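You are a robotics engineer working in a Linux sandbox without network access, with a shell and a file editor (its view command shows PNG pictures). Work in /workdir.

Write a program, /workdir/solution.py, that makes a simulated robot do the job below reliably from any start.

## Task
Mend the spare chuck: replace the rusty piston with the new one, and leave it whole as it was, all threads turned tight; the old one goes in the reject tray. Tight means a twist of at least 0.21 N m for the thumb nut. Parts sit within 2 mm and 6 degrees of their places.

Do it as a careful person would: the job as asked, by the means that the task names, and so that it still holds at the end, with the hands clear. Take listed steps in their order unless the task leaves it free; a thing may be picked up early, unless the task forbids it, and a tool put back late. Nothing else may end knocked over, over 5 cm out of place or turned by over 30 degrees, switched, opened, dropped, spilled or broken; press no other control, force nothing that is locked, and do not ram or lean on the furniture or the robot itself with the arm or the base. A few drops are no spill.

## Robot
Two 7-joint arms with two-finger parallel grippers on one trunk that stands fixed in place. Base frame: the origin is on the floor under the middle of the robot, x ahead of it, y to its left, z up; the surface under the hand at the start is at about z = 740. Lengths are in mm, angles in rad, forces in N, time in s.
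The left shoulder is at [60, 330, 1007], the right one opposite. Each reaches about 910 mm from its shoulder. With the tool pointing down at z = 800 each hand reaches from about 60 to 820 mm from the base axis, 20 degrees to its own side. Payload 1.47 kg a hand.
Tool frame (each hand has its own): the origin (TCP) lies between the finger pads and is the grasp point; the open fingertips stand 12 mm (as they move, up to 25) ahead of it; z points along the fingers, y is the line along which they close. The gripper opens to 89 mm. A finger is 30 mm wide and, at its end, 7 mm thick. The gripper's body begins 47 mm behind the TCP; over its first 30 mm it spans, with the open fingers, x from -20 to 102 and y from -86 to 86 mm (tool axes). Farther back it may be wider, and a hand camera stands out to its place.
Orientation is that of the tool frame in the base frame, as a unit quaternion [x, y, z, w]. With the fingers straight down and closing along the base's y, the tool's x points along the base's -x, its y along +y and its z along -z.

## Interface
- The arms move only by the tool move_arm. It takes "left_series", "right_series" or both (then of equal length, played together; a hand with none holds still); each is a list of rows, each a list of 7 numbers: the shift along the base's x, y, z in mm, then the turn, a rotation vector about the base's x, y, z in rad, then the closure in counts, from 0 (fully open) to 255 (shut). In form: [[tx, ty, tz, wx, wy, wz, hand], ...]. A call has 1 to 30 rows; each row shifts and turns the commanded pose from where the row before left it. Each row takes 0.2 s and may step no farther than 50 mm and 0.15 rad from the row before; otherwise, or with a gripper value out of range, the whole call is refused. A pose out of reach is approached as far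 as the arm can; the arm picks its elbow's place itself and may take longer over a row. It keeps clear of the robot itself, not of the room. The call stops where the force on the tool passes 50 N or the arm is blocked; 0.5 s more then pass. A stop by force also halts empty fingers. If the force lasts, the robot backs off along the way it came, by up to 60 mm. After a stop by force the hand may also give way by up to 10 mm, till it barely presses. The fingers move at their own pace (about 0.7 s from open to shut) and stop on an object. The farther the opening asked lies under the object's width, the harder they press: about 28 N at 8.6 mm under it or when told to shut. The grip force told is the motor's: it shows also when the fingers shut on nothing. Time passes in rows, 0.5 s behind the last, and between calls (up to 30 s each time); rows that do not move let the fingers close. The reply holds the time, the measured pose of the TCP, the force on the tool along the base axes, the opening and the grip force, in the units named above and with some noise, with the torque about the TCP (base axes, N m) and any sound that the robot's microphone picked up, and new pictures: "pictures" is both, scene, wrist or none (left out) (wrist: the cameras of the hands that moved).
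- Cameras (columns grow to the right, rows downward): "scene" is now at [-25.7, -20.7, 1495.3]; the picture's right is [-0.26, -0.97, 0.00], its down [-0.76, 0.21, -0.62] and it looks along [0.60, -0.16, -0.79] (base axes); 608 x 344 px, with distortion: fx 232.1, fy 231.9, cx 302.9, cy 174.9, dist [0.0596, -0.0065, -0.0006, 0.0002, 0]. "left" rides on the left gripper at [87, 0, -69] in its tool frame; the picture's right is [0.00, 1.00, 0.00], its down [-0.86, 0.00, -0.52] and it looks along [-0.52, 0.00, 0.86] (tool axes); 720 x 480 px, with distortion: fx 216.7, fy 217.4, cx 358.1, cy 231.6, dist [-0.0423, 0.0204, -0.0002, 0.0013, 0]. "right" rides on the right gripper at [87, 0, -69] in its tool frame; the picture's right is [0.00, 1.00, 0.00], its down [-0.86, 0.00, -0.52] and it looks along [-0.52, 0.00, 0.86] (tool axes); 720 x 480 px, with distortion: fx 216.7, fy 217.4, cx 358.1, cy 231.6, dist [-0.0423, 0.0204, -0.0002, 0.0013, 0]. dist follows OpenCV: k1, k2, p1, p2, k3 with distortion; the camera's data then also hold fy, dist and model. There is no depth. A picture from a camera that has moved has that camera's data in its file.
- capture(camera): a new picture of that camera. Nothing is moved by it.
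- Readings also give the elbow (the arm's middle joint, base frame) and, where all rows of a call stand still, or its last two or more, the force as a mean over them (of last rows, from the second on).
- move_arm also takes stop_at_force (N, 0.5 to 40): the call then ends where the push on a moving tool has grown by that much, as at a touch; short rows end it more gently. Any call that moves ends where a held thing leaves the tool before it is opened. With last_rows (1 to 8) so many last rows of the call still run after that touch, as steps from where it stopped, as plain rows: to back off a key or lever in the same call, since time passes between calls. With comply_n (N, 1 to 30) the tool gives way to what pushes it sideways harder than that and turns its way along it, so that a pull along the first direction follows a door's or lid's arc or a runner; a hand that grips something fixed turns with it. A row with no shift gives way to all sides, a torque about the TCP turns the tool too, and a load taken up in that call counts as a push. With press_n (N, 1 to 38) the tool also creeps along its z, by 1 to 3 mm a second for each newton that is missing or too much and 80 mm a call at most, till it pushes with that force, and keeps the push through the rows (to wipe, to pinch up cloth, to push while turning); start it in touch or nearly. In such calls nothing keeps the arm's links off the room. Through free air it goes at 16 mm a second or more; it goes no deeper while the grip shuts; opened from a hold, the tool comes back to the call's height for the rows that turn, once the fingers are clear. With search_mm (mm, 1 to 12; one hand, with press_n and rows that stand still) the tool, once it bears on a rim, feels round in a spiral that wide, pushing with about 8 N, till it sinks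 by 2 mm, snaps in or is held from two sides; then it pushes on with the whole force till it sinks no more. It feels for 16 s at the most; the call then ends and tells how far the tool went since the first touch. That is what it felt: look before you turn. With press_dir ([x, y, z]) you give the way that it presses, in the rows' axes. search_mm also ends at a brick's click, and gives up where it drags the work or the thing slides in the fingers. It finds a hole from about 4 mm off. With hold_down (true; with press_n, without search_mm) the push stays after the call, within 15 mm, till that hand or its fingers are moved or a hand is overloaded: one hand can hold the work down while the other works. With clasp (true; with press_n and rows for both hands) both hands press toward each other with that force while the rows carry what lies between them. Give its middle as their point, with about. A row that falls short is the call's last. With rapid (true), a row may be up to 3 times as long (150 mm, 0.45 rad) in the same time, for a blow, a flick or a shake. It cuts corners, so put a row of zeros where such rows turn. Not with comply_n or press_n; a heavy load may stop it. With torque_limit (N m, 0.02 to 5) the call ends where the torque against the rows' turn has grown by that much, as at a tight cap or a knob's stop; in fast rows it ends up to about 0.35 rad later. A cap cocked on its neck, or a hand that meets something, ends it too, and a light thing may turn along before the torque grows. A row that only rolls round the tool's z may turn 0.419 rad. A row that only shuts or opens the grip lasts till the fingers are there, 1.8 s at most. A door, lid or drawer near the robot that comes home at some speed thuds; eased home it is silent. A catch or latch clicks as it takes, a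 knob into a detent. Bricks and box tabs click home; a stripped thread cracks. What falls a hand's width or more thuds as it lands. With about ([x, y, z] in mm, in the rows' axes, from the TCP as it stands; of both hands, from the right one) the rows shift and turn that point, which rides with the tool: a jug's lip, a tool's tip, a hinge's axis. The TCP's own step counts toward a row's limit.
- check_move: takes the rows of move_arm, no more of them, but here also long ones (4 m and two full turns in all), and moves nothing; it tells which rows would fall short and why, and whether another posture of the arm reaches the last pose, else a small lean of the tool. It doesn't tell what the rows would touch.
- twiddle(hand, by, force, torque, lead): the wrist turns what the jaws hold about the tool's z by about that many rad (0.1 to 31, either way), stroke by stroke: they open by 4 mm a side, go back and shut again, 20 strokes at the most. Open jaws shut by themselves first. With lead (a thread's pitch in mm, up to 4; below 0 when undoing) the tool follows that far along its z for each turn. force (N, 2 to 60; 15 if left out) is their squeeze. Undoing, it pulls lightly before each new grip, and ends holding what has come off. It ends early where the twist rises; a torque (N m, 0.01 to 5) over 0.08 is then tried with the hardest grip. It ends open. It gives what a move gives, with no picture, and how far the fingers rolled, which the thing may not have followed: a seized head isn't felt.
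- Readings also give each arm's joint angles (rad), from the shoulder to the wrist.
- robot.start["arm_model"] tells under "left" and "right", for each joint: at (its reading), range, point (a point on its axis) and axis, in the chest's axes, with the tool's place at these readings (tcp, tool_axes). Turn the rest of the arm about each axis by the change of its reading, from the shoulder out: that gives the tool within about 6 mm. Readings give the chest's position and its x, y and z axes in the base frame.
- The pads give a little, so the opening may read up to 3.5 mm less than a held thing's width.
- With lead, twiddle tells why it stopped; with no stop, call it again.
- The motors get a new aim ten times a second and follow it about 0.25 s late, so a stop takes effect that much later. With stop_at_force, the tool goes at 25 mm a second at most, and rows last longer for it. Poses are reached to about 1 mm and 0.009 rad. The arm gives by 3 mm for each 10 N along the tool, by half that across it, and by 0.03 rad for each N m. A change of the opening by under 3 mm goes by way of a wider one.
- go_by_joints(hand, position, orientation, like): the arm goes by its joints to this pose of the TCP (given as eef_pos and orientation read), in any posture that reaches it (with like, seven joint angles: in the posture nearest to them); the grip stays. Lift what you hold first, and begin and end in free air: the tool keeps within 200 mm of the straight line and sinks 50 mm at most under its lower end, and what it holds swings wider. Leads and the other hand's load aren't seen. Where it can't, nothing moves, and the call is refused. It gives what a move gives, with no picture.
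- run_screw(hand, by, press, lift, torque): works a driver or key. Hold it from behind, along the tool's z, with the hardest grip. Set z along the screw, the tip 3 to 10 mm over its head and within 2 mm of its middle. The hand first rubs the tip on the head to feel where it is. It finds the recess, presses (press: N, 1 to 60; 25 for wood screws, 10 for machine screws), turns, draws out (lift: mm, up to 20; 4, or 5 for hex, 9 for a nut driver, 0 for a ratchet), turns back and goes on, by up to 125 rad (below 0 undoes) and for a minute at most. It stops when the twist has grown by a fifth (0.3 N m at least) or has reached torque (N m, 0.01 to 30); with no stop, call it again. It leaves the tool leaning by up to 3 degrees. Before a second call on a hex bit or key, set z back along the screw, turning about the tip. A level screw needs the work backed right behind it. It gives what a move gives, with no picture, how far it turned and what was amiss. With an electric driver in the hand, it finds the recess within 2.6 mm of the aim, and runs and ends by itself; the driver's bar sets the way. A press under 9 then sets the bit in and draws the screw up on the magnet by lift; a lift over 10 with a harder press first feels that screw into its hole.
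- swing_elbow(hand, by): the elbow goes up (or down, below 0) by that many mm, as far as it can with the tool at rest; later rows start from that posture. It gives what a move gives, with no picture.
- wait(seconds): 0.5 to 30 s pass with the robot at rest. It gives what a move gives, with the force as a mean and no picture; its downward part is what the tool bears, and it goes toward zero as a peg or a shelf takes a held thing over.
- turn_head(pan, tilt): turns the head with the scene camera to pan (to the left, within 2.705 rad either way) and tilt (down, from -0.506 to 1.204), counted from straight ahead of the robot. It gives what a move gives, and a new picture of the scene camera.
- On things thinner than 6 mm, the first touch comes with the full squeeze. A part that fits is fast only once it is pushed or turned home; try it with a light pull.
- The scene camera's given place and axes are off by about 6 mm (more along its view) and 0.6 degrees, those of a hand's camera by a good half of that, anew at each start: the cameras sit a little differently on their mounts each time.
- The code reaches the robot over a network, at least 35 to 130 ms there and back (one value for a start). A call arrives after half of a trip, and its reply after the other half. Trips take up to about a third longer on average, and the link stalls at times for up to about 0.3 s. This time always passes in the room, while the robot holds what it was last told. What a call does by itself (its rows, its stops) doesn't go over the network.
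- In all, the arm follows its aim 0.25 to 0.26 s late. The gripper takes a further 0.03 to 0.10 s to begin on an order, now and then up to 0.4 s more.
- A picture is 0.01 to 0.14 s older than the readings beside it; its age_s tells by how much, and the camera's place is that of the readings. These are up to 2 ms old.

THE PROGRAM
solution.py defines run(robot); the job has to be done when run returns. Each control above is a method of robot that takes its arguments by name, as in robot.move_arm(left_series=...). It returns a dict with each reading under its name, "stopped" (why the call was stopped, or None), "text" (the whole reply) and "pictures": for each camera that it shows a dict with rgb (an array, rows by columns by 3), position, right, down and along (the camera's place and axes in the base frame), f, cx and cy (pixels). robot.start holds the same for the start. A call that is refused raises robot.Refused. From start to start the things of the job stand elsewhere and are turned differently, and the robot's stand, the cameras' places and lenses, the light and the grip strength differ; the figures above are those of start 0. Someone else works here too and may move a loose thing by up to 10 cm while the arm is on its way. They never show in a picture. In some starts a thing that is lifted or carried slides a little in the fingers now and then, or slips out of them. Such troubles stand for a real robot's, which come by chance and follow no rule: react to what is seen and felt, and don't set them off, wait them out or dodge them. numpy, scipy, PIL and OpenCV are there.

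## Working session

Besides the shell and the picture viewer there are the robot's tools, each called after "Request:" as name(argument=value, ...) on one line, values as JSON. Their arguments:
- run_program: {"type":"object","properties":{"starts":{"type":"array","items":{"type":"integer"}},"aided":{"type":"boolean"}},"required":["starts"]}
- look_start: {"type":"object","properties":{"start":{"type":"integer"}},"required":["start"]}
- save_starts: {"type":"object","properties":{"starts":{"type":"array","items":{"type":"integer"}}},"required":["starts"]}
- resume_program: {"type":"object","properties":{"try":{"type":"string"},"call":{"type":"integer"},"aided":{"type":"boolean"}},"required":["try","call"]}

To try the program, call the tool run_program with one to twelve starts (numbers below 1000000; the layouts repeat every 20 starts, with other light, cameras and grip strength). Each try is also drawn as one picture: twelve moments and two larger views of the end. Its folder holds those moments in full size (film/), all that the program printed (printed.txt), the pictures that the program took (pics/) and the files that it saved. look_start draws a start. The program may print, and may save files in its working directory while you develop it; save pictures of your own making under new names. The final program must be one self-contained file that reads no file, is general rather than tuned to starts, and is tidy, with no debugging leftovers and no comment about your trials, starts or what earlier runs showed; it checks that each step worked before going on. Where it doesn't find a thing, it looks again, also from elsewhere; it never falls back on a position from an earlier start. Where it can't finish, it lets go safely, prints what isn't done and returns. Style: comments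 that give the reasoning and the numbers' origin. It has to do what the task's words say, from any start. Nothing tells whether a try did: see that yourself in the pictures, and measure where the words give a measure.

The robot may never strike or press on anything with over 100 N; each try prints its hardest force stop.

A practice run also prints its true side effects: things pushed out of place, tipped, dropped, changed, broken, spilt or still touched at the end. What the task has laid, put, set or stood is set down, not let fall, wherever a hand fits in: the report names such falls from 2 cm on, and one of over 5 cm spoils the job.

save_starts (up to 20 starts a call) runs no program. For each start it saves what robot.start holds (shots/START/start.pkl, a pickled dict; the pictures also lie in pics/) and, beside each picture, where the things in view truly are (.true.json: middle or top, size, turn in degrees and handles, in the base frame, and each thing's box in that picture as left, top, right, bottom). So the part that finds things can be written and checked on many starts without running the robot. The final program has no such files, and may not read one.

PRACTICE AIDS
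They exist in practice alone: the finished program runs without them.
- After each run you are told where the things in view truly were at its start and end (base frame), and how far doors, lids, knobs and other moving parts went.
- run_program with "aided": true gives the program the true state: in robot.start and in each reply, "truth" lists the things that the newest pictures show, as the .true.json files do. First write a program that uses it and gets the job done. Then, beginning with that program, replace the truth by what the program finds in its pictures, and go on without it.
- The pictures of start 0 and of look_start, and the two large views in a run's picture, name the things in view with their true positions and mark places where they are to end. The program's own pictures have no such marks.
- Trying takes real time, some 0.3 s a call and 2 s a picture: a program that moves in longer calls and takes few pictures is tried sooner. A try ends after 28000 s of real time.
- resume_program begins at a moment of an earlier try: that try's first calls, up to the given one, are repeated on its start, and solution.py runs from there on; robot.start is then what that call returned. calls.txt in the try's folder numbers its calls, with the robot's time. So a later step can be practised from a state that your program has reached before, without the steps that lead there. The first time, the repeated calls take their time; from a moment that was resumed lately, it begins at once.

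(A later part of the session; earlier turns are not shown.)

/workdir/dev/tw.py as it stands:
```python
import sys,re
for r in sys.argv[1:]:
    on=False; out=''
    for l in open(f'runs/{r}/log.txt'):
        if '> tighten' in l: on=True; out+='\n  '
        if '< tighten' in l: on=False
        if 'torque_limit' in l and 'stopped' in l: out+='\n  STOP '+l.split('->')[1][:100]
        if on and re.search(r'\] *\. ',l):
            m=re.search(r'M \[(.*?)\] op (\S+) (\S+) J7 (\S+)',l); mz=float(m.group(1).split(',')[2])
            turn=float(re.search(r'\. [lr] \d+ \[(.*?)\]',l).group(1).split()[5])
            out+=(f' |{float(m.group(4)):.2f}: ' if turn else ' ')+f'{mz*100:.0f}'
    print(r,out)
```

```bash
cd /workdir && cat dev/src/30_bench.py dev/src/40_arm.py dev/src/50_grasp.py
```

```text
# ---------------------------------------------------------------------------
# The bench: what is known to be where
# ---------------------------------------------------------------------------

def on_map(values, points):
    return sampled(np.float32(values), (points[:, :2] - MAP[0, 0])[:, ::-1] / CELL)


def from_above(pictures, masks, height):
    """For each cell at this height over the table: the share of the pictures that show their mask there."""
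    votes, voters = np.zeros((2, *MAP.shape[:2]), np.float32)
    for picture, mask in zip(pictures, masks):
        pixels = picture.project(map_points(height))
        shown = picture.shows(pixels)
        votes += shown * sampled(np.float32(mask), pixels)
        voters += shown
    return votes / np.maximum(voters, 1)


def likely_places(shape, pictures, masks, height):
    """Poses on the table where the masks, at this height, fill the shape's outline; the best first.

    Pictures from different places agree only at a thing's true height, and the outline must be filled
    without spilling over. That tells the parts from their drawings on the service sheet.
    """
    cells = int((shape.radius + 16) / CELL)
    around = np.dstack(np.mgrid[-cells:cells + 1, -cells:cells + 1]) * CELL
    votes = from_above(pictures, masks, height)
    yaws = [0] if shape.is_round else np.arange(0, np.pi, np.pi / 36)
    scores = []
    for yaw in yaws:
        beside = np.min([solid.beside(around @ spin(yaw)[:2, :2]) for solid in shape.solids], axis=0)
        inside, ring = beside < 0, abs(beside - 11) < 5
        scores.append(cv2.filter2D(votes, -1, np.float32(inside / inside.sum() - ring / ring.sum())))
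    score, best_yaw = np.max(scores, axis=0), np.argmax(scores, axis=0)
    places = []
    while score.max() > 0.25 and len(places) < 8:
        cell = np.unravel_index(score.argmax(), score.shape)
        places.append(pose((*MAP[cell], TABLE)) @ spin(yaws[best_yaw[cell]]))
        score[norm(MAP - MAP[cell], axis=2) < shape.radius + 20] = 0
    return places


def resting(shape, at, tilt):
    """The pose at this place on a level surface, tipped about the shape's y."""
    tipped = pose((0, 0, MIDDLE), (0, tilt, 0)) @ pose((0, 0, -MIDDLE))
    return at @ raised(tipped, -carried(tipped, shape.rims)[:, 2].min())


class Bench:
    def __init__(self):
        self.body = Thing("chuck", BODY, STEEL)
        self.tray = Thing("reject tray", TRAY, YELLOW)
        # A piston can lie on its rim or on rim and stem; a nut on collar and head, on its rim or on its head.
        self.rusty, self.new = (Part(name, PISTON, tint, (0, np.pi / 2, 1.98), 14, 35, (0, 0, 20), 40)
                                for name, tint in [("rusty piston", RUST), ("new piston", STEEL)])
        self.spring = Part("spring pack", SPRING, BLUE, (0, np.pi / 2), 33, 16, (0, 0, 32), 67)
        self.cover = Part("cover", COVER, RED, (0,), 54, 7, (0, 0, 40), 67)
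        self.nuts = [Part("thumb nut", NUT, BLACK, (0, 0.9, np.pi / 2, np.pi), 30, 13, (x, 0, 50), 58)
                     for x in (-60, 60)]
        self.parts = [self.rusty, self.new, self.spring, self.cover, *self.nuts]
        self.bare = np.ones(MAP.shape[:2], bool)
        self.clutter_height = np.zeros(MAP.shape[:2])

    def place_whole_chuck(self, at):
        self.body.is_at(at)
        for part in self.parts:
            if part is not self.new:
                part.is_at(at @ part.seat)

    def off_seat(self, part):
        """How far the part is beside its seat, and how far above it."""
        offset = (inv(self.body.pose @ part.seat) @ part.pose)[:3, 3]
        return norm(offset[:2]), offset[2]

    def is_seated(self, part):
        """Within the 2 mm and 6 degrees that the task allows."""
        return not part.lost and norm(self.off_seat(part)) < 2 and tilt_of(part.pose) < np.radians(6)

    def is_on_stud(self, part):
        beside, above = self.off_seat(part)
        return part in self.nuts and beside < 3 and above < 10 and tilt_of(part.pose) < 0.1

    def is_parked(self, part):
        return part.pose[2, 3] == TABLE and gap(part.shape, part.pose, self.others(part)) > 30

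    def is_in_tray(self, part):
        middle = carried(inv(self.tray.pose) @ part.pose, (0, 0, MIDDLE))
        return TRAY.holes[0].beside(middle) < -15 and middle[2] < TRAY.height

    def chuck(self, but=None):
        """The chuck as far as it is built, in the body's frame."""
        return Assembly([(BODY, np.eye(4))] + [(part.shape, part.seat) for part in self.parts
                                               if part is not but and self.is_seated(part)])

    def known(self, but=None):
        return [thing for thing in (self.body, self.tray, *self.parts) if not thing.lost and thing is not but]

    def others(self, but=None):
        return Assembly((thing.shape, thing.pose) for thing in self.known(but))

    def map_clutter(self, pictures):
        """Notes where the table is bare, and how high the unknown things on it may stand."""
        self.bare = from_above(pictures, [picture.bare for picture in pictures], 0) > 0.3
        near_known = self.others().distance(map_points(0)) < 20
        seen = from_above(pictures, [picture.clear for picture in pictures], 0) > 0
        unknown = np.uint8(seen & ~self.bare & ~near_known)
        large = cv2.morphologyEx(unknown, cv2.MORPH_OPEN, np.ones((int(60 / CELL),) * 2, np.uint8))
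        # What is large is taken to be like the service sheet, which rises 265 mm over 193 away from the robot.
        for row in range(1, len(large)):
            self.clutter_height[row] = (self.clutter_height[row - 1] + CELL * 265 / 193) * large[row]
        self.clutter_height = np.minimum(self.clutter_height, 265)

    def has_room(self, shape, at, others, room):
        """Whether a shape at this pose keeps that far from the table, the clutter and the other things."""
        rims = carried(at, shape.rims)
        return (rims[:, 2] - TABLE - on_map(self.clutter_height, rims)).min() > room and gap(shape, at, others) > room

    def parking_place(self, part):
        """The nearest place before the chuck where the part stands on bare table with room for the fingers."""
        middle = self.body.pose[:2, 3]
        front = middle * (1 - 120 / norm(middle))
        level = spin(yaw_of(part.pose))
        free = cv2.distanceTransform(np.uint8(self.bare), cv2.DIST_L2, 3) * CELL
        cells, others = MAP[::4, ::4][free[::4, ::4] > 30], self.others(part)
        for xy in cells[np.argsort(norm(cells - front, axis=1) + 0.7 * norm(cells - part.pose[:2, 3], axis=1))]:
            at = pose((*xy, TABLE)) @ level
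            # An opened finger and its knuckle need 34 mm beside the part.
            if on_map(free, carried(at, part.shape.rims)).min() > 15 and gap(part.shape, at, others) > 38:
                return at
        raise Setback(f"there is no bare table for the {part.name}")

    def sightings(self, thing, pictures):
        """Where the pictures show the thing's colour with nothing known there to account for it."""
        masks = []
        for picture in pictures:
            explained = np.zeros_like(picture.bare)
            for other in sorted(self.known(thing), key=lambda t: t.pose[2, 3]):
                covered = cv2.dilate(np.uint8(picture.covered_by(other.shape.solids, other.pose)), None, iterations=2)
                explained = np.where(covered, other.coloured(picture), explained)
            masks.append(thing.coloured(picture) & ~explained)
        # It may lie on the table or on top of the chuck.
        ground = np.zeros(MAP.shape[:2])
        for other in {self.body, self.cover} & set(self.known(thing)):
            cells = carried(inv(other.pose), map_points(0))
            for solid in other.shape.solids:
                ground = np.maximum(ground, (solid.beside(cells) < 3) * (other.pose[2, 3] - TABLE + solid.z1))
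        return likely_places(thing.shape, pictures, masks, ground + MIDDLE)

    def ways_to_lie(self, thing, place):
        """The poses in which the thing may rest at this place, on the table or on whatever is there."""
        others = self.others(thing)
        for tilt in thing.rests:
            for yaw in np.arange(0, 2 * np.pi, np.pi / 4) if 0 < tilt < np.pi else [0]:
                at, height = resting(thing.shape, place @ spin(yaw), tilt), 70
                # It is let down from over the chuck. The place is good to about 4 mm, so less overlap means nothing.
                while height > -3.5 and (room := gap(thing.shape, raised(at, height), others) + 3.5) > 0:
                    height -= max(room, 1)
                yield raised(at, max(height + 3.5, 0))

    def find_chuck(self, pictures):
        """By the red of its cover, 50 mm over the table; good to about 10 mm before the camera is calibrated."""
        for place in likely_places(COVER, pictures, [self.cover.coloured(picture) for picture in pictures], 50):
            self.place_whole_chuck(place)
            if any(fit_pose(self.chuck(), [p], nearby(place), (5, 5, 5), (0, 0, 0.03)).score > GOOD_FIT for p in pictures):
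                return
        raise Setback("the chuck is not in sight")

    def refit(self, thing, pictures, guesses, reach=7):
        """What stands level can only have slid or turned."""
        level = tilt_of(guesses[0]) < 0.01
        return fit_pose(thing.shape, pictures, guesses, (3, 3, 0 if level else 3),
                        (0, 0, 0 if thing.shape.is_round else 0.03), reach, self.others(thing))

    def measure(self, thing, pictures, guesses, reach=7):
        """Tells whether the thing is near one of the guessed poses, and notes just where."""
        thing.lost = True
        if guesses:
            fit = self.refit(thing, pictures, guesses, reach)
            if fit.score > GOOD_FIT:
                thing.is_at(fit.pose)
        return not thing.lost

    def recognise(self, thing, pictures, place):
        """Like measure, for a thing that may lie any way up near this place."""
        places = [at for at in self.sightings(thing, pictures) if norm((at - place)[:2, 3]) < 40][:1] or [place]
        fit = fit_pose(thing.shape, pictures, self.ways_to_lie(thing, places[0]), (4, 4, 4),
                       (0.1, 0.1, 0 if thing.shape.is_round else 0.05), 9, self.others(thing))
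        if tilt_of(fit.pose) < 0.06:
            # Standing level on the table, it has a height that is known better than the pictures tell it.
            x, y, z = fit.pose[:3, 3]
            fit = self.refit(thing, pictures, [pose((x, y, TABLE if z < TABLE + 2.5 else z)) @ spin(yaw_of(fit.pose))])
        twins = [other.pose for other in self.known(thing) if other.shape is thing.shape]
        if fit.score > GOOD_FIT and all(norm((twin - fit.pose)[:3, 3]) > 15 for twin in twins):
            thing.is_at(fit.pose)
        return not thing.lost


# ---------------------------------------------------------------------------
# An arm
# ---------------------------------------------------------------------------

STILL = np.zeros(6)
# The last joint ends at 3.05 rad either way. Planned poses keep farther off, as the elbow's place shifts it.
WRIST_END, WRIST_PLANNED = 2.9, 2.55
# From the arm model: the wrist is 247 mm behind the TCP and 76 mm beside the tool's axis, and
# upper arm and forearm take it 649 mm from the shoulder when quite straight.
WRIST_BEHIND, WRIST_BESIDE, STRETCH = 247, 76, 628


class Arm:
    def __init__(self, robot, side):
        self.robot, self.side, self.reply = robot, side, robot.start
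        model = robot.start["arm_model"][side]
        self.shoulder = robot.start["chest position"] + np.dot(model["point"][0], robot.start["chest axes"])
        self.sense = -np.sign(np.dot(model["axis"][6], model["tool_axes"][2]))
        self.outward = np.sign(self.shoulder[1])
        # At this wrist angle the camera is on the robot's side of the hand and looks ahead.
        self.camera_near = -2.45 * self.outward
        self.asked_opening = FULLY_OPEN
        self.mount = np.eye(4)

    def reading(self, name):
        return self.reply[f"{self.side}_{name}"]

    @property
    def tool(self):
        return pose(self.reading("eef_pos"), Rotation.from_quat(self.reading("orientation")).as_rotvec())

    @property
    def opening(self):
        return self.reading("opening")

    @property
    def wrist(self):
        """The last joint's angle, anticlockwise from above; at 0 the camera is on the side away from the shoulder."""
        return self.sense * self.reading("joint angles")[6]

    def yaw_at_zero_wrist(self, point):
        return np.pi + np.arctan2(point[1] - self.shoulder[1], point[0] - self.shoulder[0])

    def angles(self, tool, near=0):
        """The tool's lean from straight down (a rotation vector) and about the wrist angle that it takes."""
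        axis = np.array([tool[1, 2], -tool[0, 2], 0])
        lean = axis * np.arctan2(norm(axis), -tool[2, 2]) / max(norm(axis), 1e-9)
        yaw = yaw_of(pose(turn=-lean) @ tool @ DOWN)
        return lean, near + wrapped(yaw - self.yaw_at_zero_wrist(tool[:3, 3]) - near)

    def pointing_down(self, point, wrist):
        """The tool at this point, or as near it as the arm easily reaches."""
        offset = point - self.shoulder
        farthest = WRIST_BESIDE + np.sqrt((STRETCH - 20) ** 2 - (offset[2] + WRIST_BEHIND) ** 2)
        offset[:2] *= min(1, farthest / norm(offset[:2]))
        return pose(self.shoulder + offset) @ spin(self.yaw_at_zero_wrist(point) + wrist) @ DOWN

    def awkwardness(self, tool, most_lean):
        """Endless out of reach; least with the tool upright and its camera on the near side, away from the sheet."""
        if -tool[2, 2] < np.cos(most_lean):
            return np.inf
        x, y, z = carried(inv(tool), self.shoulder)
        lean, wrist = self.angles(tool)
        if np.hypot(np.hypot(x, y) - WRIST_BESIDE, z + WRIST_BEHIND) > STRETCH or abs(wrist) > WRIST_PLANNED:
            return np.inf
        return norm(lean) + 0.1 * abs(abs(wrist) - 2.2) + 0.01 * abs(wrist - self.wrist)

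    def reaches(self, tool):
        """The rules above hold for a nearly upright tool; about one that leans more, the robot is asked."""
        if tilt_of(tool @ DOWN) < 0.35:
            return True
        poses = self.way(self.tool, tool, 50)[::3] + [tool]
        return "fall short" not in self.robot.check_move(**self.series(self.steps(poses)))["text"]

    def way(self, start, end, stride):
        """Poses a row apart, from the tool as it is turned now, that keep the wrist from its ends."""
        (lean_0, wrist_0), (lean_1, wrist_1) = self.angles(start, self.wrist), self.angles(end)
        first = np.r_[start[:3, 3], lean_0, self.yaw_at_zero_wrist(start[:3, 3]) + wrist_0]
        last = np.r_[end[:3, 3], lean_1, self.yaw_at_zero_wrist(end[:3, 3]) + wrist_1]
        stations = [first]
        # A row may roll by 0.419 rad if it does nothing else, so long rolls come first; other rows turn 0.15.
        if abs(wrist_1 - wrist_0) > 0.6:
            rows = int(abs(wrist_1 - wrist_0) / 0.4) + 1
            stations += list(np.linspace(first, first + np.r_[STILL, wrist_1 - wrist_0], rows + 1)[1:])
        rest = last - stations[-1]
        rows = int(max(norm(rest[:3]) / stride, (norm(rest[3:6]) + abs(rest[6])) / 0.13)) + 1
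        stations += list(np.linspace(stations[-1], last, rows + 1)[1:])
        return [pose(s[:3], s[3:6]) @ spin(s[6]) @ DOWN for s in stations]

    def steps(self, poses):
        return [np.r_[b[:3, 3] - a[:3, 3], turn_between(a, b)] for a, b in zip([self.tool] + poses, poses)]

    def series(self, steps):
        closure = 255 * (1 - np.clip(self.asked_opening / FULLY_OPEN, 0, 1))
        return {f"{self.side}_series": [np.r_[step, closure].round(5).tolist() for step in steps]}

    def play(self, steps, **limits):
        """Plays the rows; tells whether something stopped them."""
        for first in range(0, len(steps), 30):
            self.reply = self.robot.move_arm(**self.series(steps[first:first + 30]), **limits)
            if self.reply["stopped"]:
                return True
        return False

    def follow(self, poses):
        """Tells whether the tool got to the last pose; falling short isn't reported, so it is measured."""
        stopped = self.play(self.steps(poses))
        miss, = self.steps(poses[-1:])
        return not stopped and norm(miss[:3]) < 10 and norm(miss[3:]) < 0.06

    def settle(self, target):
        """Works off what a move left over, as far as the arm's finest steps (0.7 mm, 0.009 rad) allow."""
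        for _ in range(6):
            miss, = self.steps([target])
            if norm(miss[:2]) < 0.4 and abs(miss[2]) < 0.8 and norm(miss[3:]) < 0.007:
                return
            self.play(divided(0.7 * miss, 5, 0.05))

    def set_fingers(self, opening):
        self.asked_opening = opening
        self.play([STILL])

    def roll_to(self, wrist, rise=0, **limits):
        """Rolls the upright tool to this wrist angle while it rises; tells by how many turns it rolled."""
        before = self.angles(self.tool, self.wrist)[1]
        self.play(divided(np.r_[UP * rise, UP * (wrist - self.wrist)], 1, 0.4), **limits)
        return abs(self.angles(self.tool, self.wrist)[1] - before) / (2 * np.pi)

    def look(self):
        # The picture can be 0.14 s older than the camera's pose, so the arm has to be quite at rest.
        self.play([STILL] * 2, pictures="wrist")
        return Picture(self.reply["pictures"][self.side], self.mount, self.opening)

    def stand_aside(self):
        """Before and beside its own shoulder, the hand is out of the other's way and of the head's view."""
        aside = self.pointing_down(self.shoulder + (240, 150 * self.outward, 0), self.camera_near)
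        if not self.follow(self.way(self.tool, aside, 45)):
            raise Setback(f"the {self.side} hand did not get out of the way")


def divided(step, stride, turn_stride=0.1):
    """A shift and turn (six numbers) cut into equal rows of at most these strides."""
    rows = int(max(norm(step[:3]) / stride, norm(step[3:]) / turn_stride)) + 1
    return [step / rows] * rows


def rising(height, stride):
    return divided(np.array([0, 0, height, 0, 0, 0]), stride)


# ---------------------------------------------------------------------------
# Choosing a grip
# ---------------------------------------------------------------------------

# A part that fell over is set down as upright as the hand can turn it; from the smaller tilts it
# rights itself. A nut on its head needs two goes, the first of which lays it on its rim.
SET_DOWN_TILTS = (0, 0.3, 0.5, 0.8, np.pi / 2)
# With the tool leaning farther than this, the wrist comes near the table.
MOST_LEAN = 1.1


def turned_about(part, at):
    """The poses that the part can't be told apart in."""
    return [at @ spin(yaw) for yaw in np.arange(0, 2 * np.pi, np.pi / 18 if part.shape.is_round else np.pi)]


def tipped_at(part, place, tilt):
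    return [resting(part.shape, at, way) for at in turned_about(part, place) for way in {tilt, -tilt}]


def grips(part):
    """Tool poses in the part's frame: upright before leaning, deep before shallow, central before off-centre."""
    hand, itself = hand_shape(part.loose_opening), Assembly([(part.shape, np.eye(4))])
    for lean, aside, depth in product(sorted(np.arange(-31, 32) / 10, key=abs), (0, 4, -4), (12, 9, 5)):
        grip = pose((0, 0, part.grip_height), (0, lean, 0)) @ DOWN @ pose((aside, 0, depth - tip_length(part.width)))
        if gap(hand, grip, itself) > 2:
            yield grip


def handiest(bench, arm, part, poses, grip, most_lean=MOST_LEAN):
    """Of these poses of the part, the one where the arm best holds it by this grip, or None."""
    def drawback(at):
        """The first pose's place is the preferred one, and fingers that met something try another way round."""
        blocked = sum(abs(at[:3, 1] @ across) > 0.9 for across in part.blocked_ways)
        return arm.awkwardness(at @ grip, most_lean) + norm((at - poses[0])[:2, 3]) / 50 + blocked
    others = bench.others(part)
    for at in sorted(poses, key=drawback):
        if drawback(at) < np.inf and bench.has_room(part.hand, at @ grip, others, 1.5) and arm.reaches(at @ grip):
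            return at
    return None


def choose_grip(bench, arms, part, places):
    """An arm, the part's pose turned to suit it, and a grip by which the part gets to one of the places.

    Where there is none, the grip at least serves to stand the part before the chuck, in both arms' reach.
    """
    choices = [(places, part.most_lean)]
    if not bench.is_on_stud(part):
        parking = bench.parking_place(part)
        choices += [(tipped_at(part, parking, tilt), MOST_LEAN) for tilt in SET_DOWN_TILTS]
    starts = turned_about(part, part.pose)
    for (ends, most_lean), arm in product(choices, arms):
        for grip in grips(part):
            if all(min(arm.awkwardness(at @ grip, most_lean) for at in poses) < np.inf for poses in (starts, ends)):
                start = handiest(bench, arm, part, starts, grip, most_lean)
                if start is not None and handiest(bench, arm, part, ends, grip, most_lean) is not None:
                    return arm, start, grip
    part.lost = True
    raise Setback(f"no hand can get at the {part.name}")
```

```bash
cd /workdir && cat dev/src/60_mechanic.py | head -330
```

```text
# ---------------------------------------------------------------------------
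# The work
# ---------------------------------------------------------------------------

# Heights of the TCP over the table. At NEAR the fingertips pass over the chuck (69 mm) with a finger's
# breadth to spare; from FAR the hand camera sees most of the table.
NEAR, FAR = 112, 240
# Parts are carried just over the tallest loose thing (47 mm), so that one that slips doesn't fall far.
CARRY = 55
# The task asks for 0.21 N m. The torque reading scatters by 0.025, and the pads slip at about 0.4.
TWIST_AIMED, TWIST_ENOUGH = 0.33, 0.27
STROKE_LEAD = THREAD_PITCH * WRIST_END / np.pi


class Mechanic:
    """Does the steps with one arm at a time; the other stands aside."""

    def __init__(self, robot, bench):
        self.robot, self.bench = robot, bench
        self.arms = [Arm(robot, "left"), Arm(robot, "right")]
        self.wide_views = self.look_around()
        # The part being carried, the grip chosen for it, and its pose in the tool frame as last seen.
        self.held = self.chosen_grip = self.in_hand = None

    @property
    def arm(self):
        return self.arms[0]

    # Moving

    def travel(self, target):
        """Up, across at the lowest height that clears everything by 8 mm, and down to the target."""
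        arm, here = self.arm, self.arm.tool
        load = Assembly([(hand_shape(arm.opening), np.eye(4))] + ([(self.held.shape, self.in_hand)] if self.held else []))
        others = self.bench.others(self.held)
        hang = max(tool[2, 3] - carried(tool, load.rims)[:, 2].min() for tool in (here, target))
        for z in TABLE + CARRY + hang + np.arange(0, 250, 5):
            start, end = (raised(tool, max(z - tool[2, 3], 0)) for tool in (here, target))
            if all(self.bench.has_room(load, tool, others, 8) for tool in arm.way(start, end, 12)):
                break
        else:
            raise Setback("there is no free way for the hand")
        stride = 20 if self.held else 40
        climb = [raised(here, h) for h in np.arange(0, start[2, 3] - here[2, 3], stride)[1:]] + [start]
        descent = [raised(end, -h) for h in np.arange(0, end[2, 3] - target[2, 3], stride)] + [target]
        arrived = arm.follow(climb + arm.way(start, end, stride) + descent)
        self.check_hold()
        if not arrived:
            raise Setback("the hand did not get where it was sent")

    def lower(self, target, stride):
        """Goes down till something bears, slowly for the last 5 mm; tells how far over the target that was."""
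        before, height = np.inf, self.arm.tool[2, 3] - target[2, 3]
        # A jolt can stop the hand in free air, so a stop far over the target counts only if it comes twice.
        while before - height > 1.5:
            # 5 N is twice the heaviest part's weight, and more than a part that fits rubs on its way in.
            self.arm.play(rising(min(5 - height, 0), stride) + rising(-min(height, 5) - 10, 1.2), stop_at_force=5)
            self.check_hold()
            before, height = height, self.arm.tool[2, 3] - target[2, 3]
            if height < 2:
                break
        return height

    def withdraw(self):
        """Lets go of whatever is between the fingers, rises clear of it, and opens wide for the camera."""
        arm = self.arm
        if arm.reading("grip_force") > 3:
            arm.set_fingers(arm.opening + 14)
        self.held = None
        arm.play(rising(max(TABLE + NEAR - arm.tool[2, 3], 0), 15))
        arm.set_fingers(FULLY_OPEN)

    def check_hold(self):
        """A grip gone slack is given time to close; the pads give by 3.5 mm at most, so more means they are empty."""
        if self.held and self.arm.reading("grip_force") < 15:
            self.arm.play([STILL] * 4)
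            if self.arm.opening < self.held.width - 5 and self.arm.reading("grip_force") < 5:
                part, self.held = self.held, None
                part.pose, part.lost = self.arm.tool @ self.in_hand, True
                raise Setback(f"the {part.name} slipped out of the fingers")

    # Looking

    def look_around(self):
        """Yields pictures of the table: those at hand first, then ones by the head with the arms aside."""
        start = self.robot.start
        yield [Picture(data, opening=start.get(f"{name}_opening")) for name, data in start["pictures"].items()]
        for pan in cycle((0, 0.5, -0.5)):
            for arm in self.arms:
                arm.stand_aside()
            yield [Picture(self.robot.turn_head(pan=pan, tilt=0.9)["pictures"]["scene"])]

    def view(self, point, height, wrist):
        tool = self.arm.pointing_down(np.r_[point[:2], TABLE + height], wrist)
        while not self.bench.has_room(hand_shape(FULLY_OPEN), tool, self.bench.others(), 15):
            tool = self.arm.pointing_down(tool[:3, 3] + (-10, 0, 5), wrist)
        self.travel(tool)
        return self.arm.look()

    def overview(self, point):
        """Three pictures from before the point, far enough apart to see past the fingers and the chuck."""
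        return [self.view(point + (-70, y * self.arm.outward, 0), FAR, self.arm.camera_near) for y in (130, -130, 0)]

    def circle(self, points):
        """Close pictures from over these points, each from another side."""
        wrists = np.linspace(1, -1, len(points)) * np.copysign(2.2, self.arm.wrist)
        return [self.view(point, NEAR + 8, wrist) for point, wrist in zip(points, wrists)]

    def calibrate_camera(self, overview):
        """Also brings all known poses into line with this arm's own readings."""
        bench = self.bench
        close = self.circle(carried(bench.body.pose, [(50, 0, 0), (-50, 0, 0)] * 2))
        mount, fit = calibrate(bench.chuck(), overview[-1:] + close, bench.body.pose)
        if fit.score < GOOD_FIT:
            raise Setback("the close pictures of the chuck don't agree")
        self.arm.mount, change = mount, fit.pose @ inv(bench.body.pose)
        for thing in bench.known():
            thing.is_at(change @ thing.pose)
        for picture in overview:
            picture.set_mount(mount)

    def survey(self):
        bench = self.bench
        bench.find_chuck(next(self.wide_views))
        self.arms.sort(key=lambda arm: norm(bench.body.pose[:3, 3] - arm.shoulder))
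        self.arms[1].stand_aside()
        pictures = self.overview(bench.body.pose[:3, 3])
        bench.find_chuck(pictures)
        self.calibrate_camera(pictures)
        for thing in (bench.tray, bench.new):
            bench.measure(thing, pictures, bench.sightings(thing, pictures))
        bench.map_clutter(pictures)

    def look_at(self, thing):
        seated = thing in self.bench.parts and self.bench.is_seated(thing)
        if seated and thing.shape is PISTON:
            return  # Little of it shows in the bore, which holds it to 1 mm; it is checked by touch alone.
        # In the chuck a part has little play, and a wide reach would only catch its neighbours' edges.
        if not self.bench.measure(thing, [self.arm.look()], [thing.pose], reach=3 if seated else 7):
            raise Setback(f"the {thing.name} is not where it was expected")

    def search(self, thing):
        """Looks from afar for where the thing may be, then closely from three sides for how it lies there."""
        bench = self.bench
        last = bench.body.pose if thing.pose is None else thing.pose
        for shift in [(0, 0, 0), (-120, 200, 0), (-120, -200, 0)]:
            pictures = self.overview(last[:3, 3] + shift)
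            places = bench.sightings(thing, pictures)[:4] + [pose((*last[:2, 3], TABLE))]
            # A thing that fell or was moved is seldom far from where it last was.
            for place in sorted(places, key=lambda at: norm((at - last)[:2, 3]) > 130):
                if bench.recognise(thing, self.circle([place[:3, 3]] * 3), place):
                    bench.map_clutter(pictures)
                    return
        raise Setback(f"the {thing.name} is nowhere to be seen")

    def look_in_hand(self, picture):
        """Notes how far the part has slid down between the pads; tells whether it still shows as it should.

        One picture tells distance poorly, so the part is taken to slide straight down, as its weight draws it.
        """
        self.check_hold()
        part, tool = self.held, self.arm.tool
        fits = [fit_pose(part.shape, [picture], [raised(tool @ self.in_hand, -drop)], (0, 1, 1), (0, 0, 0), 3,
                         self.bench.others(part)) for drop in (0, 2.5, 5, 7.5, 10)]
        # Edges behind the part can feign a slide, so of fits that are about as good the least slide counts.
        fit = next(fit for fit in fits if fit.score >= 0.7 * max(fits, key=lambda other: other.score).score)
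        if fit.score > GOOD_FIT:
            self.in_hand = inv(tool) @ fit.pose
        return fit.score > GOOD_FIT

    # Picking up and putting down

    def pick_up(self, part, places):
        bench = self.bench
        arm, part.pose, grip = choose_grip(bench, self.arms, part, places)
        if arm is not self.arm:
            self.arm.stand_aside()
            self.arms.reverse()
            self.calibrate_camera(self.overview(bench.body.pose[:3, 3]))
        target = part.pose @ grip
        self.travel(raised(target, max(TABLE + NEAR - target[2, 3], 35)))
        self.look_at(part)
        target = part.pose @ grip
        arm.set_fingers(part.loose_opening)
        arm.follow([raised(target, arm.tool[2, 3] - target[2, 3])])
        arm.play(rising(target[2, 3] - arm.tool[2, 3], 5), stop_at_force=5)
        if arm.tool[2, 3] > target[2, 3] + 3:
            part.lost = True
            part.blocked_ways.append(target[:3, 1])
            raise Setback(f"the fingers met something over the {part.name}")
        arm.settle(target)
        self.grip(part)
        # It still rests on its support, which fixes its height: now one picture tells how it is held.
        fit = bench.refit(part, [arm.look()], [part.pose], reach=3)
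        self.chosen_grip, self.in_hand = grip, inv(arm.tool) @ fit.pose
        if bench.is_on_stud(part):
            self.unscrew(part)
        self.held, part.blocked_ways = part, []
        # From the chuck it is drawn off slowly, with a feel for any snag.
        clear = TABLE + part.entry + 3 - (arm.tool @ self.in_hand)[2, 3]
        if part.pose[2, 3] > TABLE + 15 and arm.play(rising(max(clear, 0), 4), stop_at_force=20):
            self.check_hold()
            self.held, part.lost = None, True
            raise Setback(f"the {part.name} sticks")

    def grip(self, part, squeeze=12):
        """The force grows with the mm asked under the part's width; with the pads' give, 12 make the full 28 N."""
        self.arm.set_fingers(part.width - squeeze)
        if abs(self.arm.opening - part.width) > 4:
            part.lost = True
            raise Setback(f"the fingers did not close on the {part.name}")

    def carry_over(self, places, height, most_lean):
        """Holds the part over the handiest of the places, and gives that place."""
        place = handiest(self.bench, self.arm, self.held, places, self.chosen_grip, most_lean)
        if place is None:
            raise Setback(f"the {self.held.name} needs another grip")
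        self.travel(raised(place, TABLE + height - place[2, 3]) @ inv(self.in_hand))
        return place

    def set_down(self, place):
        # A part that has shifted in the fingers in some unknown way may touch down early.
        leeway = 7 if self.look_in_hand(self.arm.look()) else 30
        if self.lower(place @ inv(self.in_hand), 5) > leeway:
            self.bench.bare[norm(MAP - place[:2, 3], axis=2) < 40] = False
            raise Setback(f"something is in the way under the {self.held.name}")
        self.let_go(self.held, place)

    def let_go(self, part, place):
        part.is_at(place)
        self.withdraw()
        if tilt_of(place) > 0.01:
            part.lost = True
            raise Setback(f"the {part.name} could not be set down quite upright")
        self.look_at(part)

    def park(self):
        part = self.held
        parking = self.bench.parking_place(part)
        for tilt in SET_DOWN_TILTS:
            places = tipped_at(part, parking, tilt)
            if handiest(self.bench, self.arm, part, places, self.chosen_grip) is not None:
                break
        self.set_down(self.carry_over(places, CARRY, MOST_LEAN))

    def line_up(self, places):
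        """Holds the part just over its seat; gives the seat and the tool's pose with the part on it."""
        bench, part = self.bench, self.held
        seat = self.carry_over(places, part.entry + 9, part.most_lean)
        picture = self.arm.look()
        if not self.look_in_hand(picture):
            raise Setback(f"the {part.name} has shifted in the fingers")
        # The arm's readings are off by up to 1 mm, depending on its posture. Part and chuck are measured
        # in the same picture, so that this drops out.
        fit = fit_pose(bench.chuck(part), [picture], [bench.body.pose], (1, 1, 0), (0, 0, 0.005), 3,
                       Assembly([(part.shape, self.arm.tool @ self.in_hand)]))
        if fit.score > GOOD_FIT:
            seat = fit.pose @ inv(bench.body.pose) @ seat
        target = seat @ inv(self.in_hand)
        self.arm.settle(raised(target, TABLE + part.entry + 3 - seat[2, 3]))
        return seat, target

    def feel_in(self):
        """For a part that bears on the rim of its hole: lets the arm feel round for the way in."""
        self.arm.play([STILL] * 5, press_n=8, search_mm=3, press_dir=[0, 0, -1])
        self.check_hold()

    # The nuts

    def regrip(self, nut, wrist, over_seat, squeeze=12):
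        """Lets go, winds the wrist back and grips again, at the height that the nut has got to."""
        height = TABLE + nut.seat[2, 3] + over_seat + self.chosen_grip[2, 3]
        self.arm.set_fingers(nut.width + 10)
        self.arm.roll_to(wrist, height - self.arm.tool[2, 3])
        self.grip(nut, squeeze)

    def comes_off(self):
        """Pulls lightly. The arm gives 3 mm for 10 N, so a nut on its thread stops it well within 7 mm."""
        return not self.arm.play(rising(7, 1), stop_at_force=5)

    def unscrew(self, nut):
        """Nearly a whole turn a stroke, the hand rising with the thread; ends holding the nut."""
        over_seat = self.bench.off_seat(nut)[1]
        while over_seat < THREAD_LENGTH - THREAD_PITCH or not self.comes_off():
            if over_seat > 2 * THREAD_LENGTH:
                nut.lost = True
                raise Setback("a thumb nut does not come off")
            self.regrip(nut, -WRIST_END, np.clip(over_seat, 0, THREAD_LENGTH))
            over_seat += self.arm.roll_to(WRIST_END, STROKE_LEAD) * THREAD_PITCH

    def start_thread(self, nut, target):
        """Sets the nut on its stud and gives it half a turn about its own axis, wherever that is in the fingers."""
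        arm = self.arm
        self.lower(raised(target, THREAD_LENGTH), 1.2)
        arm.play(divided(-np.r_[UP * THREAD_PITCH / 2, UP * np.pi], 1, 0.14), torque_limit=0.2,
                 about=(arm.tool[:3, :3] @ self.in_hand[:3, 3]).tolist())
        loose = self.comes_off()
        self.check_hold()
        if loose:
            raise Setback("the thumb nut did not take the thread")

    def screw_down(self, nut, seat):
        arm = self.arm
        self.held, nut.pose, nut.lost = None, seat, True
        over_seat = THREAD_LENGTH - THREAD_PITCH / 2
        arm.set_fingers(nut.width + 10)
        arm.settle(pose(seat[:3, 3] + UP * (over_seat + self.chosen_grip[2, 3])) @ spin(yaw_of(arm.tool @ DOWN)) @ DOWN)
        for _ in range(12):
            # A fast stroke stops 0.35 rad late; a light grip slips then and spares the thread.
            self.regrip(nut, WRIST_END, max(over_seat, 0), squeeze=6)
            over_seat -= arm.roll_to(-WRIST_END, -np.clip(over_seat, 0, STROKE_LEAD), torque_limit=0.12) * THREAD_PITCH
            if (arm.reply["stopped"] or over_seat < 0) and self.tighten(nut, max(over_seat, 0)):
                if over_seat > THREAD_PITCH:
                    raise Setback("the thumb nut binds before it is down")
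                return
        raise Setback("the thumb nut does not get tight")

    def tighten(self, nut, over_seat):
        """Turns on in small steps with the full grip, reading the twist after each; tells whether it was enough.

        The pads get their best purchase every 0.52 rad, which the steps cover three times. The second
        highest reading counts, so that no single stray one decides.
        """
        self.regrip(nut, 1, over_seat)
        twists = [0, 0]
        while sorted(twists)[-2] < TWIST_AIMED and len(twists) < 22:
            self.arm.play(divided(np.r_[0, 0, 0, -0.08 * UP], 1, 0.03))
            twists.append(self.arm.reading("moment")[2])
        return sorted(twists)[-2] >= TWIST_ENOUGH
```

```bash
cd /workdir && cat dev/src/60_mechanic.py | tail -n +331; cat dev/src/70_run.py; cat dev/dbg.py
```

```text
    # The steps

    def take_off(self, part):
        if not self.bench.is_parked(part):
            self.pick_up(part, turned_about(part, self.bench.parking_place(part)))
            self.park()

    def reject(self, part):
        tray = self.bench.tray
        # Anywhere on the tray's floor that leaves 12 mm to its walls; the middle comes first.
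        places = [at for x, y in product((0, -35, 35), (0, -15, 15))
                  for at in turned_about(part, tray.pose @ pose((x, y, TRAY_FLOOR)))]
        self.pick_up(part, places)
        place = self.carry_over(places, CARRY, part.most_lean)
        self.look_at(tray)
        self.set_down(place)

    def put_on(self, part):
        bench = self.bench
        places = turned_about(part, bench.body.pose @ part.seat)
        self.pick_up(part, places)
        if part in bench.nuts:
            # The wrist starts wound up far enough for the first half turn.
            seat, target = self.line_up([at for at in places if self.arm.angles(at @ self.chosen_grip)[1] > 0.7])
            self.start_thread(part, target)
            self.screw_down(part, seat)
        else:
            seat, target = self.line_up(places)
            if self.lower(target, 2) > 3:
                self.feel_in()
                if self.lower(target, 2) > 3:
                    raise Setback(f"the {part.name} does not go home")
        self.let_go(part, seat)

    def inspect(self):
        """A last look at the chuck and into the tray."""
        bench = self.bench
        pictures = self.overview((bench.body.pose + bench.tray.pose)[:3, 3] / 2)
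        for thing in (bench.cover, *bench.nuts, bench.tray, bench.rusty):
            bench.measure(thing, pictures, [thing.pose], reach=3)
        self.find_lost_things()
        if not bench.is_in_tray(bench.rusty):
            self.reject(bench.rusty)
        if not all(bench.is_seated(part) for part in (bench.cover, *bench.nuts)):
            raise Setback("the chuck does not look whole")

    # When something went wrong

    def recover(self):
        """Frees the hand: what it still holds is set down on the table."""
        if self.held:
            self.park()
        else:
            self.withdraw()

    def give_up(self):
        with suppress(Setback, self.robot.Refused):
            self.recover()
        if self.held:
            # With no parking place to be had, the part is set on whatever is under it.
            self.arm.play(rising(TABLE - self.arm.tool[2, 3], 5), stop_at_force=5)
        self.withdraw()

    def find_lost_things(self):
        for thing in (self.bench.tray, *self.bench.parts):
            if thing.lost:
                self.search(thing)


ATTEMPTS = 8


def run(robot):
    bench = Bench()
    mechanic = Mechanic(robot, bench)
    steps = [("find the chuck", mechanic.survey)]
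    steps += [(f"take off the {part.name}", partial(mechanic.take_off, part))
              for part in (*bench.nuts, bench.cover, bench.spring)]
    steps += [("put the rusty piston in the reject tray", partial(mechanic.reject, bench.rusty))]
    steps += [(f"put on the {part.name}", partial(mechanic.put_on, part))
              for part in (bench.new, bench.spring, bench.cover, *bench.nuts)]
    steps += [("check the finished work", mechanic.inspect)]
    for done, (_, step) in enumerate(steps):
        for attempt in range(ATTEMPTS):
            try:
                if attempt:
                    mechanic.recover()
                if done:
                    mechanic.find_lost_things()
                step()
                break
            except (Setback, robot.Refused) as setback:
                print(f"Setback: {setback}.")
        else:
            print("Not done: " + "; ".join(name for name, _ in steps[done:]) + ".")
            mechanic.give_up()
            return
    print("The chuck is mended and the rusty piston is in the reject tray.")


# ===== development wrappers =====
import pickle, time, traceback, os
np.set_printoptions(precision=2, suppress=True, linewidth=200)
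_LOG = open('log.txt', 'a', buffering=1)
_G = dict(n=0, pic=0, depth=0, t=0, m=None, truth=None)
def log(*a):
    print(f"[{_G['n']:4d} {_G['t']:6.1f}]" + '  ' * _G['depth'], *a, file=_LOG)
def _p(T):
    return f"({T[0,3]:.1f},{T[1,3]:.1f},{T[2,3]:.1f} tilt {np.degrees(tilt_of(T)):.1f} yaw {np.degrees(yaw_of(T)):.1f})"
def _s(v):
    if isinstance(v, np.ndarray): return _p(v) if v.shape == (4, 4) else str(v)
    if isinstance(v, Thing): return v.name
    if isinstance(v, Arm): return v.side
    if isinstance(v, Picture): return f"pic{v.n}"
    if isinstance(v, Fit): return f"fit {v.score:.2f} {_p(v.pose)}"
    if isinstance(v, (list, tuple)): return '[' + ','.join(_s(x) for x in v[:3]) + (f',..{len(v)}' if len(v) > 3 else '') + ']' if len(v) < 9 else f'[{_s(v[0])}..{len(v)}]'
    if isinstance(v, (float, np.floating)): return f"{v:.3f}"
    return str(v)[:40]
class _Robot:
    def __init__(s, r): s._r = r; s.start = r.start; s.Refused = r.Refused
    def __getattr__(s, name):
        def call(**k):
            _G['n'] += 1
            r = getattr(s._r, name)(**k)
            _G['t'] = r.get('time', _G['t'])
            if r.get('pictures'): _G['truth'] = r.get('truth')
            if name == 'move_arm':
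                h = 'left' if 'left_series' in k else 'right'; rows = np.array(k[h + '_series'])
                ex = {a: b for a, b in r.items() if not a.startswith(('left', 'right', 'chest', 'head', 'stopped')) and a not in ('text', 'pictures', 'truth', 'time', 'taken')}
                log('.', h[0], len(rows), rows[:, :6].sum(0), {a: b for a, b in k.items() if 'series' not in a} or '', '->', r[h + '_eef_pos'], 'F', r.get(h + '_mean force', r[h + '_wrist_force']), 'M', r[h + '_moment'], 'op', r[h + '_opening'], r[h + '_grip_force'], 'J7', r[h + '_joint angles'][6], (r['stopped'] or '')[:150], ex or '')
            else: log('.', name, r['text'][:150].replace('\n', ' '))
            return r
        return call
def _wrap(owner, name, enter=False):
    f = owner[name] if isinstance(owner, dict) else getattr(owner, name)
    def g(*a, **k):
        args = ' '.join(_s(x) for x in a if not isinstance(x, (Mechanic, Bench, Shape)))
        if enter: log('>', name, args)
        _G['depth'] += 1; t = time.process_time()
        try: r = f(*a, **k)
        finally: _G['depth'] -= 1
        t = time.process_time() - t
        if r is not None or not enter: log('<', name, '' if enter else args, '=', _s(r), f'cpu {t:.1f}' if t > 1.5 else '')
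        return r
    if isinstance(owner, dict): owner[name] = g
    else: setattr(owner, name, g)
for _n in ('survey search pick_up carry_over set_down let_go park line_up feel_in comes_off unscrew start_thread screw_down tighten take_off reject put_on recover inspect give_up lower travel').split():
    if hasattr(Mechanic, _n): _wrap(Mechanic, _n, True)
for _n in ('sightings', 'recognise', 'parking_place'): _wrap(Bench, _n)
_wrap(Arm, 'roll_to'); _wrap(Arm, 'settle', True)
for _n in ('calibrate', 'choose_grip'): _wrap(globals(), _n)
_pi = Picture.__init__
def _init(s, data, mount=np.eye(4), opening=None):
    _pi(s, data, mount, opening); _G['pic'] += 1; s.n = _G['pic']; s.truth = _G['truth']
    d = dict(data); d['rgb'] = cv2.imencode('.png', np.asarray(d['rgb']))[1]
    pickle.dump(dict(pic=d, opening=opening, truth=_G['truth'], call=_G['n']), open(f'p{s.n}.pkl', 'wb'))
Picture.__init__ = _init
_fp = fit_pose
_FITS = []
def fit_pose(shape, pictures, guesses, shift, turn, reach=7, behind=None):
    guesses = list(guesses); r = _fp(shape, pictures, guesses, shift, turn, reach, behind)
    nm = lambda sh: [k for k, v in globals().items() if v is sh][0]
    members = [(nm(sh), at) for sh, at in shape.members] if isinstance(shape, Assembly) else [(nm(shape), np.eye(4))]
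    _FITS.append(dict(members=members, pics=[(p.n, inv(p.given) @ p.camera) for p in pictures], pose=r.pose, score=r.score, guess=guesses[0]))
    pickle.dump(_FITS, open('fits.pkl', 'wb'))
    if 'quiet' in _G: _G['quiet'].append(f'{len(_FITS)-1}:{r.score:.2f}')
    else: log(f'FIT{len(_FITS)-1}', members[0][0], len(members), _s(pictures), len(guesses), f'score {r.score:.2f}', _p(r.pose), 'moved', (inv(guesses[0]) @ r.pose)[:3, 3], _truth(r.pose, shape) if members[0][0] != 'BODY' else '')
    return r
def _truth(at, shape):
    T = _G['truth'] or []
    T = [t for t in (T if isinstance(T, list) else T['things']) if 'centre' in t]
    if not T: return ''
    c = carried(at, (0, 0, shape.rims[:, 2].max() / 2)); t = min(T, key=lambda t: norm(t['centre'] - c))
    return f"| {t['name'][:9]} err {(c - t['centre']).round(1)} tilt {t.get('tilt')}"
_li = Mechanic.look_in_hand
def _look(s, p):
    a = s.in_hand; _G['quiet'] = []
    try: r = _li(s, p)
    finally: q = _G.pop('quiet')
    log('IN HAND', s.held.name, q, _p(DOWN @ a), '->', _p(DOWN @ s.in_hand), _truth(s.arm.tool @ s.in_hand, s.held.shape)); return r
Mechanic.look_in_hand = _look
_si = Setback.__init__
def _sb(s, *a): _si(s, *a); log('SETBACK', *a)
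Setback.__init__ = _sb
_run = run
def run(robot):
    try: _run(_Robot(robot))
    except Exception:
        log(traceback.format_exc()); print(traceback.format_exc()[-700:])
```

```bash
cd /workdir && cat dev/lg.sh; for s in 1 8 10 14 6 11; do echo "== $s"; grep -n SETBACK runs/014_start$s/log.txt | cut -c1-140 | head -12; done; python3 dev/tw.py 014_start0 014_start5 014_start6 014_start7 014_start9 014_start11 014_start12 014_start13 | cut -c1-200
```

```text
#!/bin/bash
# lg.sh run from to [all] : log between call numbers
f=/workdir/runs/$1/log.txt
awk -v a=$2 -v b=$3 '{n=substr($0,2,4)+0; if(n>=a&&n<=b) print}' $f | if [ -z "$4" ]; then grep -v '\] *\. ' | grep -v 'travel\|settle\|parking_place\|roll_to\|> lower\|> comes_off\|> carry_over'; else cat; fi | sed 's/  */ /g' | cut -c1-${W:-200}
== 1
235:[ 125  248.9]         SETBACK the cover slipped out of the fingers
312:[ 161  306.8]     SETBACK the spring pack is not where it was expected
504:[ 259  492.3]   SETBACK the spring pack is nowhere to be seen
688:[ 351  669.7]       SETBACK no hand can get at the spring pack
827:[ 419  793.1]       SETBACK no hand can get at the spring pack
1043:[ 529  991.6]   SETBACK the spring pack is nowhere to be seen
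1260:[ 639 1192.8]   SETBACK the spring pack is nowhere to be seen
1468:[ 743 1384.3]   SETBACK the spring pack is nowhere to be seen
1684:[ 853 1582.2]   SETBACK the spring pack is nowhere to be seen
== 8
313:[ 167  318.8]       SETBACK the hand did not get where it was sent
357:[ 188  354.4]       SETBACK the hand did not get where it was sent
395:[ 203  385.2]       SETBACK the hand did not get where it was sent
435:[ 220  417.9]       SETBACK the hand did not get where it was sent
479:[ 241  453.6]       SETBACK the hand did not get where it was sent
519:[ 258  486.6]       SETBACK the hand did not get where it was sent
558:[ 274  518.5]       SETBACK the hand did not get where it was sent
602:[ 295  555.0]       SETBACK the hand did not get where it was sent
== 10
44:[  17   46.4]     SETBACK the thumb nut is not where it was expected
94:[  45   87.5]     SETBACK the thumb nut sticks
149:[  74  131.3]         SETBACK the hand did not get where it was sent
157:[  76  134.2]         SETBACK the thumb nut slipped out of the fingers
208:[ 101  173.4]         SETBACK the hand did not get where it was sent
216:[ 103  176.8]         SETBACK the thumb nut slipped out of the fingers
267:[ 128  215.9]         SETBACK the hand did not get where it was sent
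274:[ 129  216.9]         SETBACK the hand did not get where it was sent
283:[ 131  219.8]           SETBACK the thumb nut slipped out of the fingers
== 14
44:[  17   49.9]     SETBACK the thumb nut is not where it was expected
303:[ 153  313.6]     SETBACK the spring pack is not where it was expected
335:[ 167  338.3]       SETBACK no hand can get at the spring pack
366:[ 181  392.8]       SETBACK no hand can get at the spring pack
397:[ 195  447.3]       SETBACK no hand can get at the spring pack
428:[ 209  501.7]       SETBACK no hand can get at the spring pack
459:[ 223  557.4]       SETBACK no hand can get at the spring pack
490:[ 237  611.8]       SETBACK no hand can get at the spring pack
521:[ 251  666.3]       SETBACK no hand can get at the spring pack
== 6
285:[ 153  288.7]     SETBACK the fingers met something over the spring pack
628:[ 338  583.8]     SETBACK the fingers met something over the thumb nut
== 11
330:[ 169  323.6]     SETBACK the fingers did not close on the new piston
381:[ 193  368.1]     SETBACK the new piston has shifted in the fingers
427:[ 213  399.4]     SETBACK the new piston has shifted in the fingers
472:[ 232  430.6]     SETBACK the new piston has shifted in the fingers
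014_start0 
  STOP  [610.2, -59.9, 819.4] F [0.1, 1.1, -1.1] M [-0.08, -0.06, 0.02] op 28.8 13.3 J7 -1.206 stopped in r
   1 |-1.01: 1 -8 |-0.94: 22 |-0.86: 13 |-0.78: -9 |-0.71: 32 |-0.64: 39 |-0.56: 35
  STOP  [609.3, 61.3, 819.7] F [-2.3, 0.4, 0.3] M [0.01, 0.0, -0.03] op 28.9 13.3 J7 -1.834 stopped in row 
   1 |-1.03: 0 0 |-0.96: 7 |-0.89: 22 |-0.81: 31 |-0.74: 42 |-0.66: 51
014_start5 
  STOP  [609.4, -60.0, 818.6] F [-1.5, 1.3, 0.8] M [-0.1, -0.02, 0.01] op 29.4 15.2 J7 0.611 stopped in row
   4 |0.98: 0 5 |0.91: 25 |0.83: 18 |0.76: 13 |0.68: 18 |0.62: 28 |0.55: 37 |0.47: 42
  STOP  [610.6, 59.4, 818.3] F [-1.7, 0.8, 1.7] M [-0.03, 0.1, -0.12] op 29.3 15.1 J7 -0.387 stopped in row
   3 |0.89: 1 1 |0.82: 32 |0.74: 16 |0.67: 21 |0.60: 10 |0.52: 12 |0.46: 32 |0.39: 35 |0.32: 42
014_start6 
  STOP  [610.8, 39.4, 817.8] F [-0.4, 0.2, 0.6] M [-0.05, -0.06, -0.08] op 28.6 12.2 J7 -0.051 stopped in r
   -2 |0.92: -3 -8 |0.85: 21 |0.76: 41 |0.69: 42
  STOP  [610.1, 159.7, 817.5] F [-1.4, -0.7, -0.3] M [-0.12, -0.02, 0.0] op 28.6 13.1 J7 -0.077 stopped in 
   2 |0.90: -3 1 |0.84: 29 |0.77: 39 |0.70: 46
014_start7 
  STOP  [610.2, -59.7, 818.7] F [-0.3, 1.0, -0.2] M [-0.08, -0.12, -0.02] op 28.9 13.2 J7 -1.112 stopped in
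   2 |-1.01: -1 0 |-0.93: 10 |-0.85: 13 |-0.78: 32 |-0.71: 29 |-0.64: 29 |-0.56: 19 |-0.48: 9 |-0.40: 19 |-0.33: 31 |-0.26: 42 |-0.18: 39
  STOP  [609.7, 60.4, 817.5] F [-1.8, 0.7, -0.4] M [-0.01, -0.03, 0.02] op 29.4 23.4 J7 -1.772 stopped in r
   1 |-1.02: 0 -1 |-0.95: 0 |-0.87: 11 |-0.80: 12 |-0.72: 21 |-0.65: 25 |-0.56: 24 |-0.49: 14 |-0.42: 10 |-0.34: 22 |-0.26: 39 |-0.19: 47
014_start9 
  STOP  [560.2, 90.7, 819.7] F [0.2, -0.8, 0.6] M [-0.02, -0.05, -0.02] op 29.1 15.3 J7 1.269 stopped in ro
   5 |1.00: 1 -2 |0.93: 7 |0.85: 9 |0.78: 12 |0.70: 22 |0.63: 24 |0.55: 19 |0.47: 12 |0.39: 19 |0.32: 36 |0.24: 41
  STOP  [560.1, 208.4, 817.8] F [-1.0, -1.6, -0.4] M [-0.09, -0.06, 0.0] op 29.4 17.3 J7 1.19 stopped in ro
   0 |1.00: 3 0 |0.93: 9 |0.85: 11 |0.77: 15 |0.70: 21 |0.62: 40 |0.55: 43
014_start11 
  STOP  [610.1, -10.1, 818.8] F [2.6, 1.9, 0.1] M [0.05, 0.05, -0.04] op 29.6 21.5 J7 0.627 stopped in row 
   0 |0.97: -1 0 |0.90: 5 |0.83: 10 |0.76: 14 |0.68: 17 |0.61: 36 |0.54: 47
  STOP  [611.2, 109.9, 818.7] F [2.9, 2.1, 0.5] M [-0.04, 0.02, -0.17] op 29.2 16.9 J7 0.007 stopped in row
   -1 |0.92: 1 8 |0.85: 24 |0.79: 33 |0.71: 41
014_start12 
  STOP  [611.4, -59.0, 818.7] F [0.0, -0.5, -0.4] M [0.11, 0.14, -0.14] op 28.6 14.7 J7 1.002 stopped in ro
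   3 |1.00: -1 9 |0.93: 40 |0.86: 45
  STOP  [609.6, 59.8, 818.3] F [0.3, 0.8, -0.2] M [-0.16, -0.16, -0.05] op 28.7 15.7 J7 0.654 stopped in ro
   -1 |0.99: 3 10 |0.92: 13 |0.84: 22 |0.77: 28 |0.69: 17 |0.61: 8 |0.55: 31 |0.47: 36 |0.39: 37
014_start13 
  STOP  [660.2, -9.4, 818.9] F [-1.0, 1.7, 0.4] M [0.08, 0.03, 0.05] op 29.2 13.4 J7 1.37 stopped in row 5 
   0 |1.00: 3 -3 |0.93: 15 |0.86: 21 |0.79: 40 |0.71: 46
  STOP  [659.8, 109.6, 819.0] F [0.0, -0.3, 0.0] M [-0.02, -0.03, -0.11] op 29.8 14.5 J7 0.513 stopped in r
   -4 |0.99: 5 -1 |0.92: 21 |0.83: 27 |0.76: 20 |0.68: 19 |0.61: 21 |0.54: 33 |0.46: 43
```

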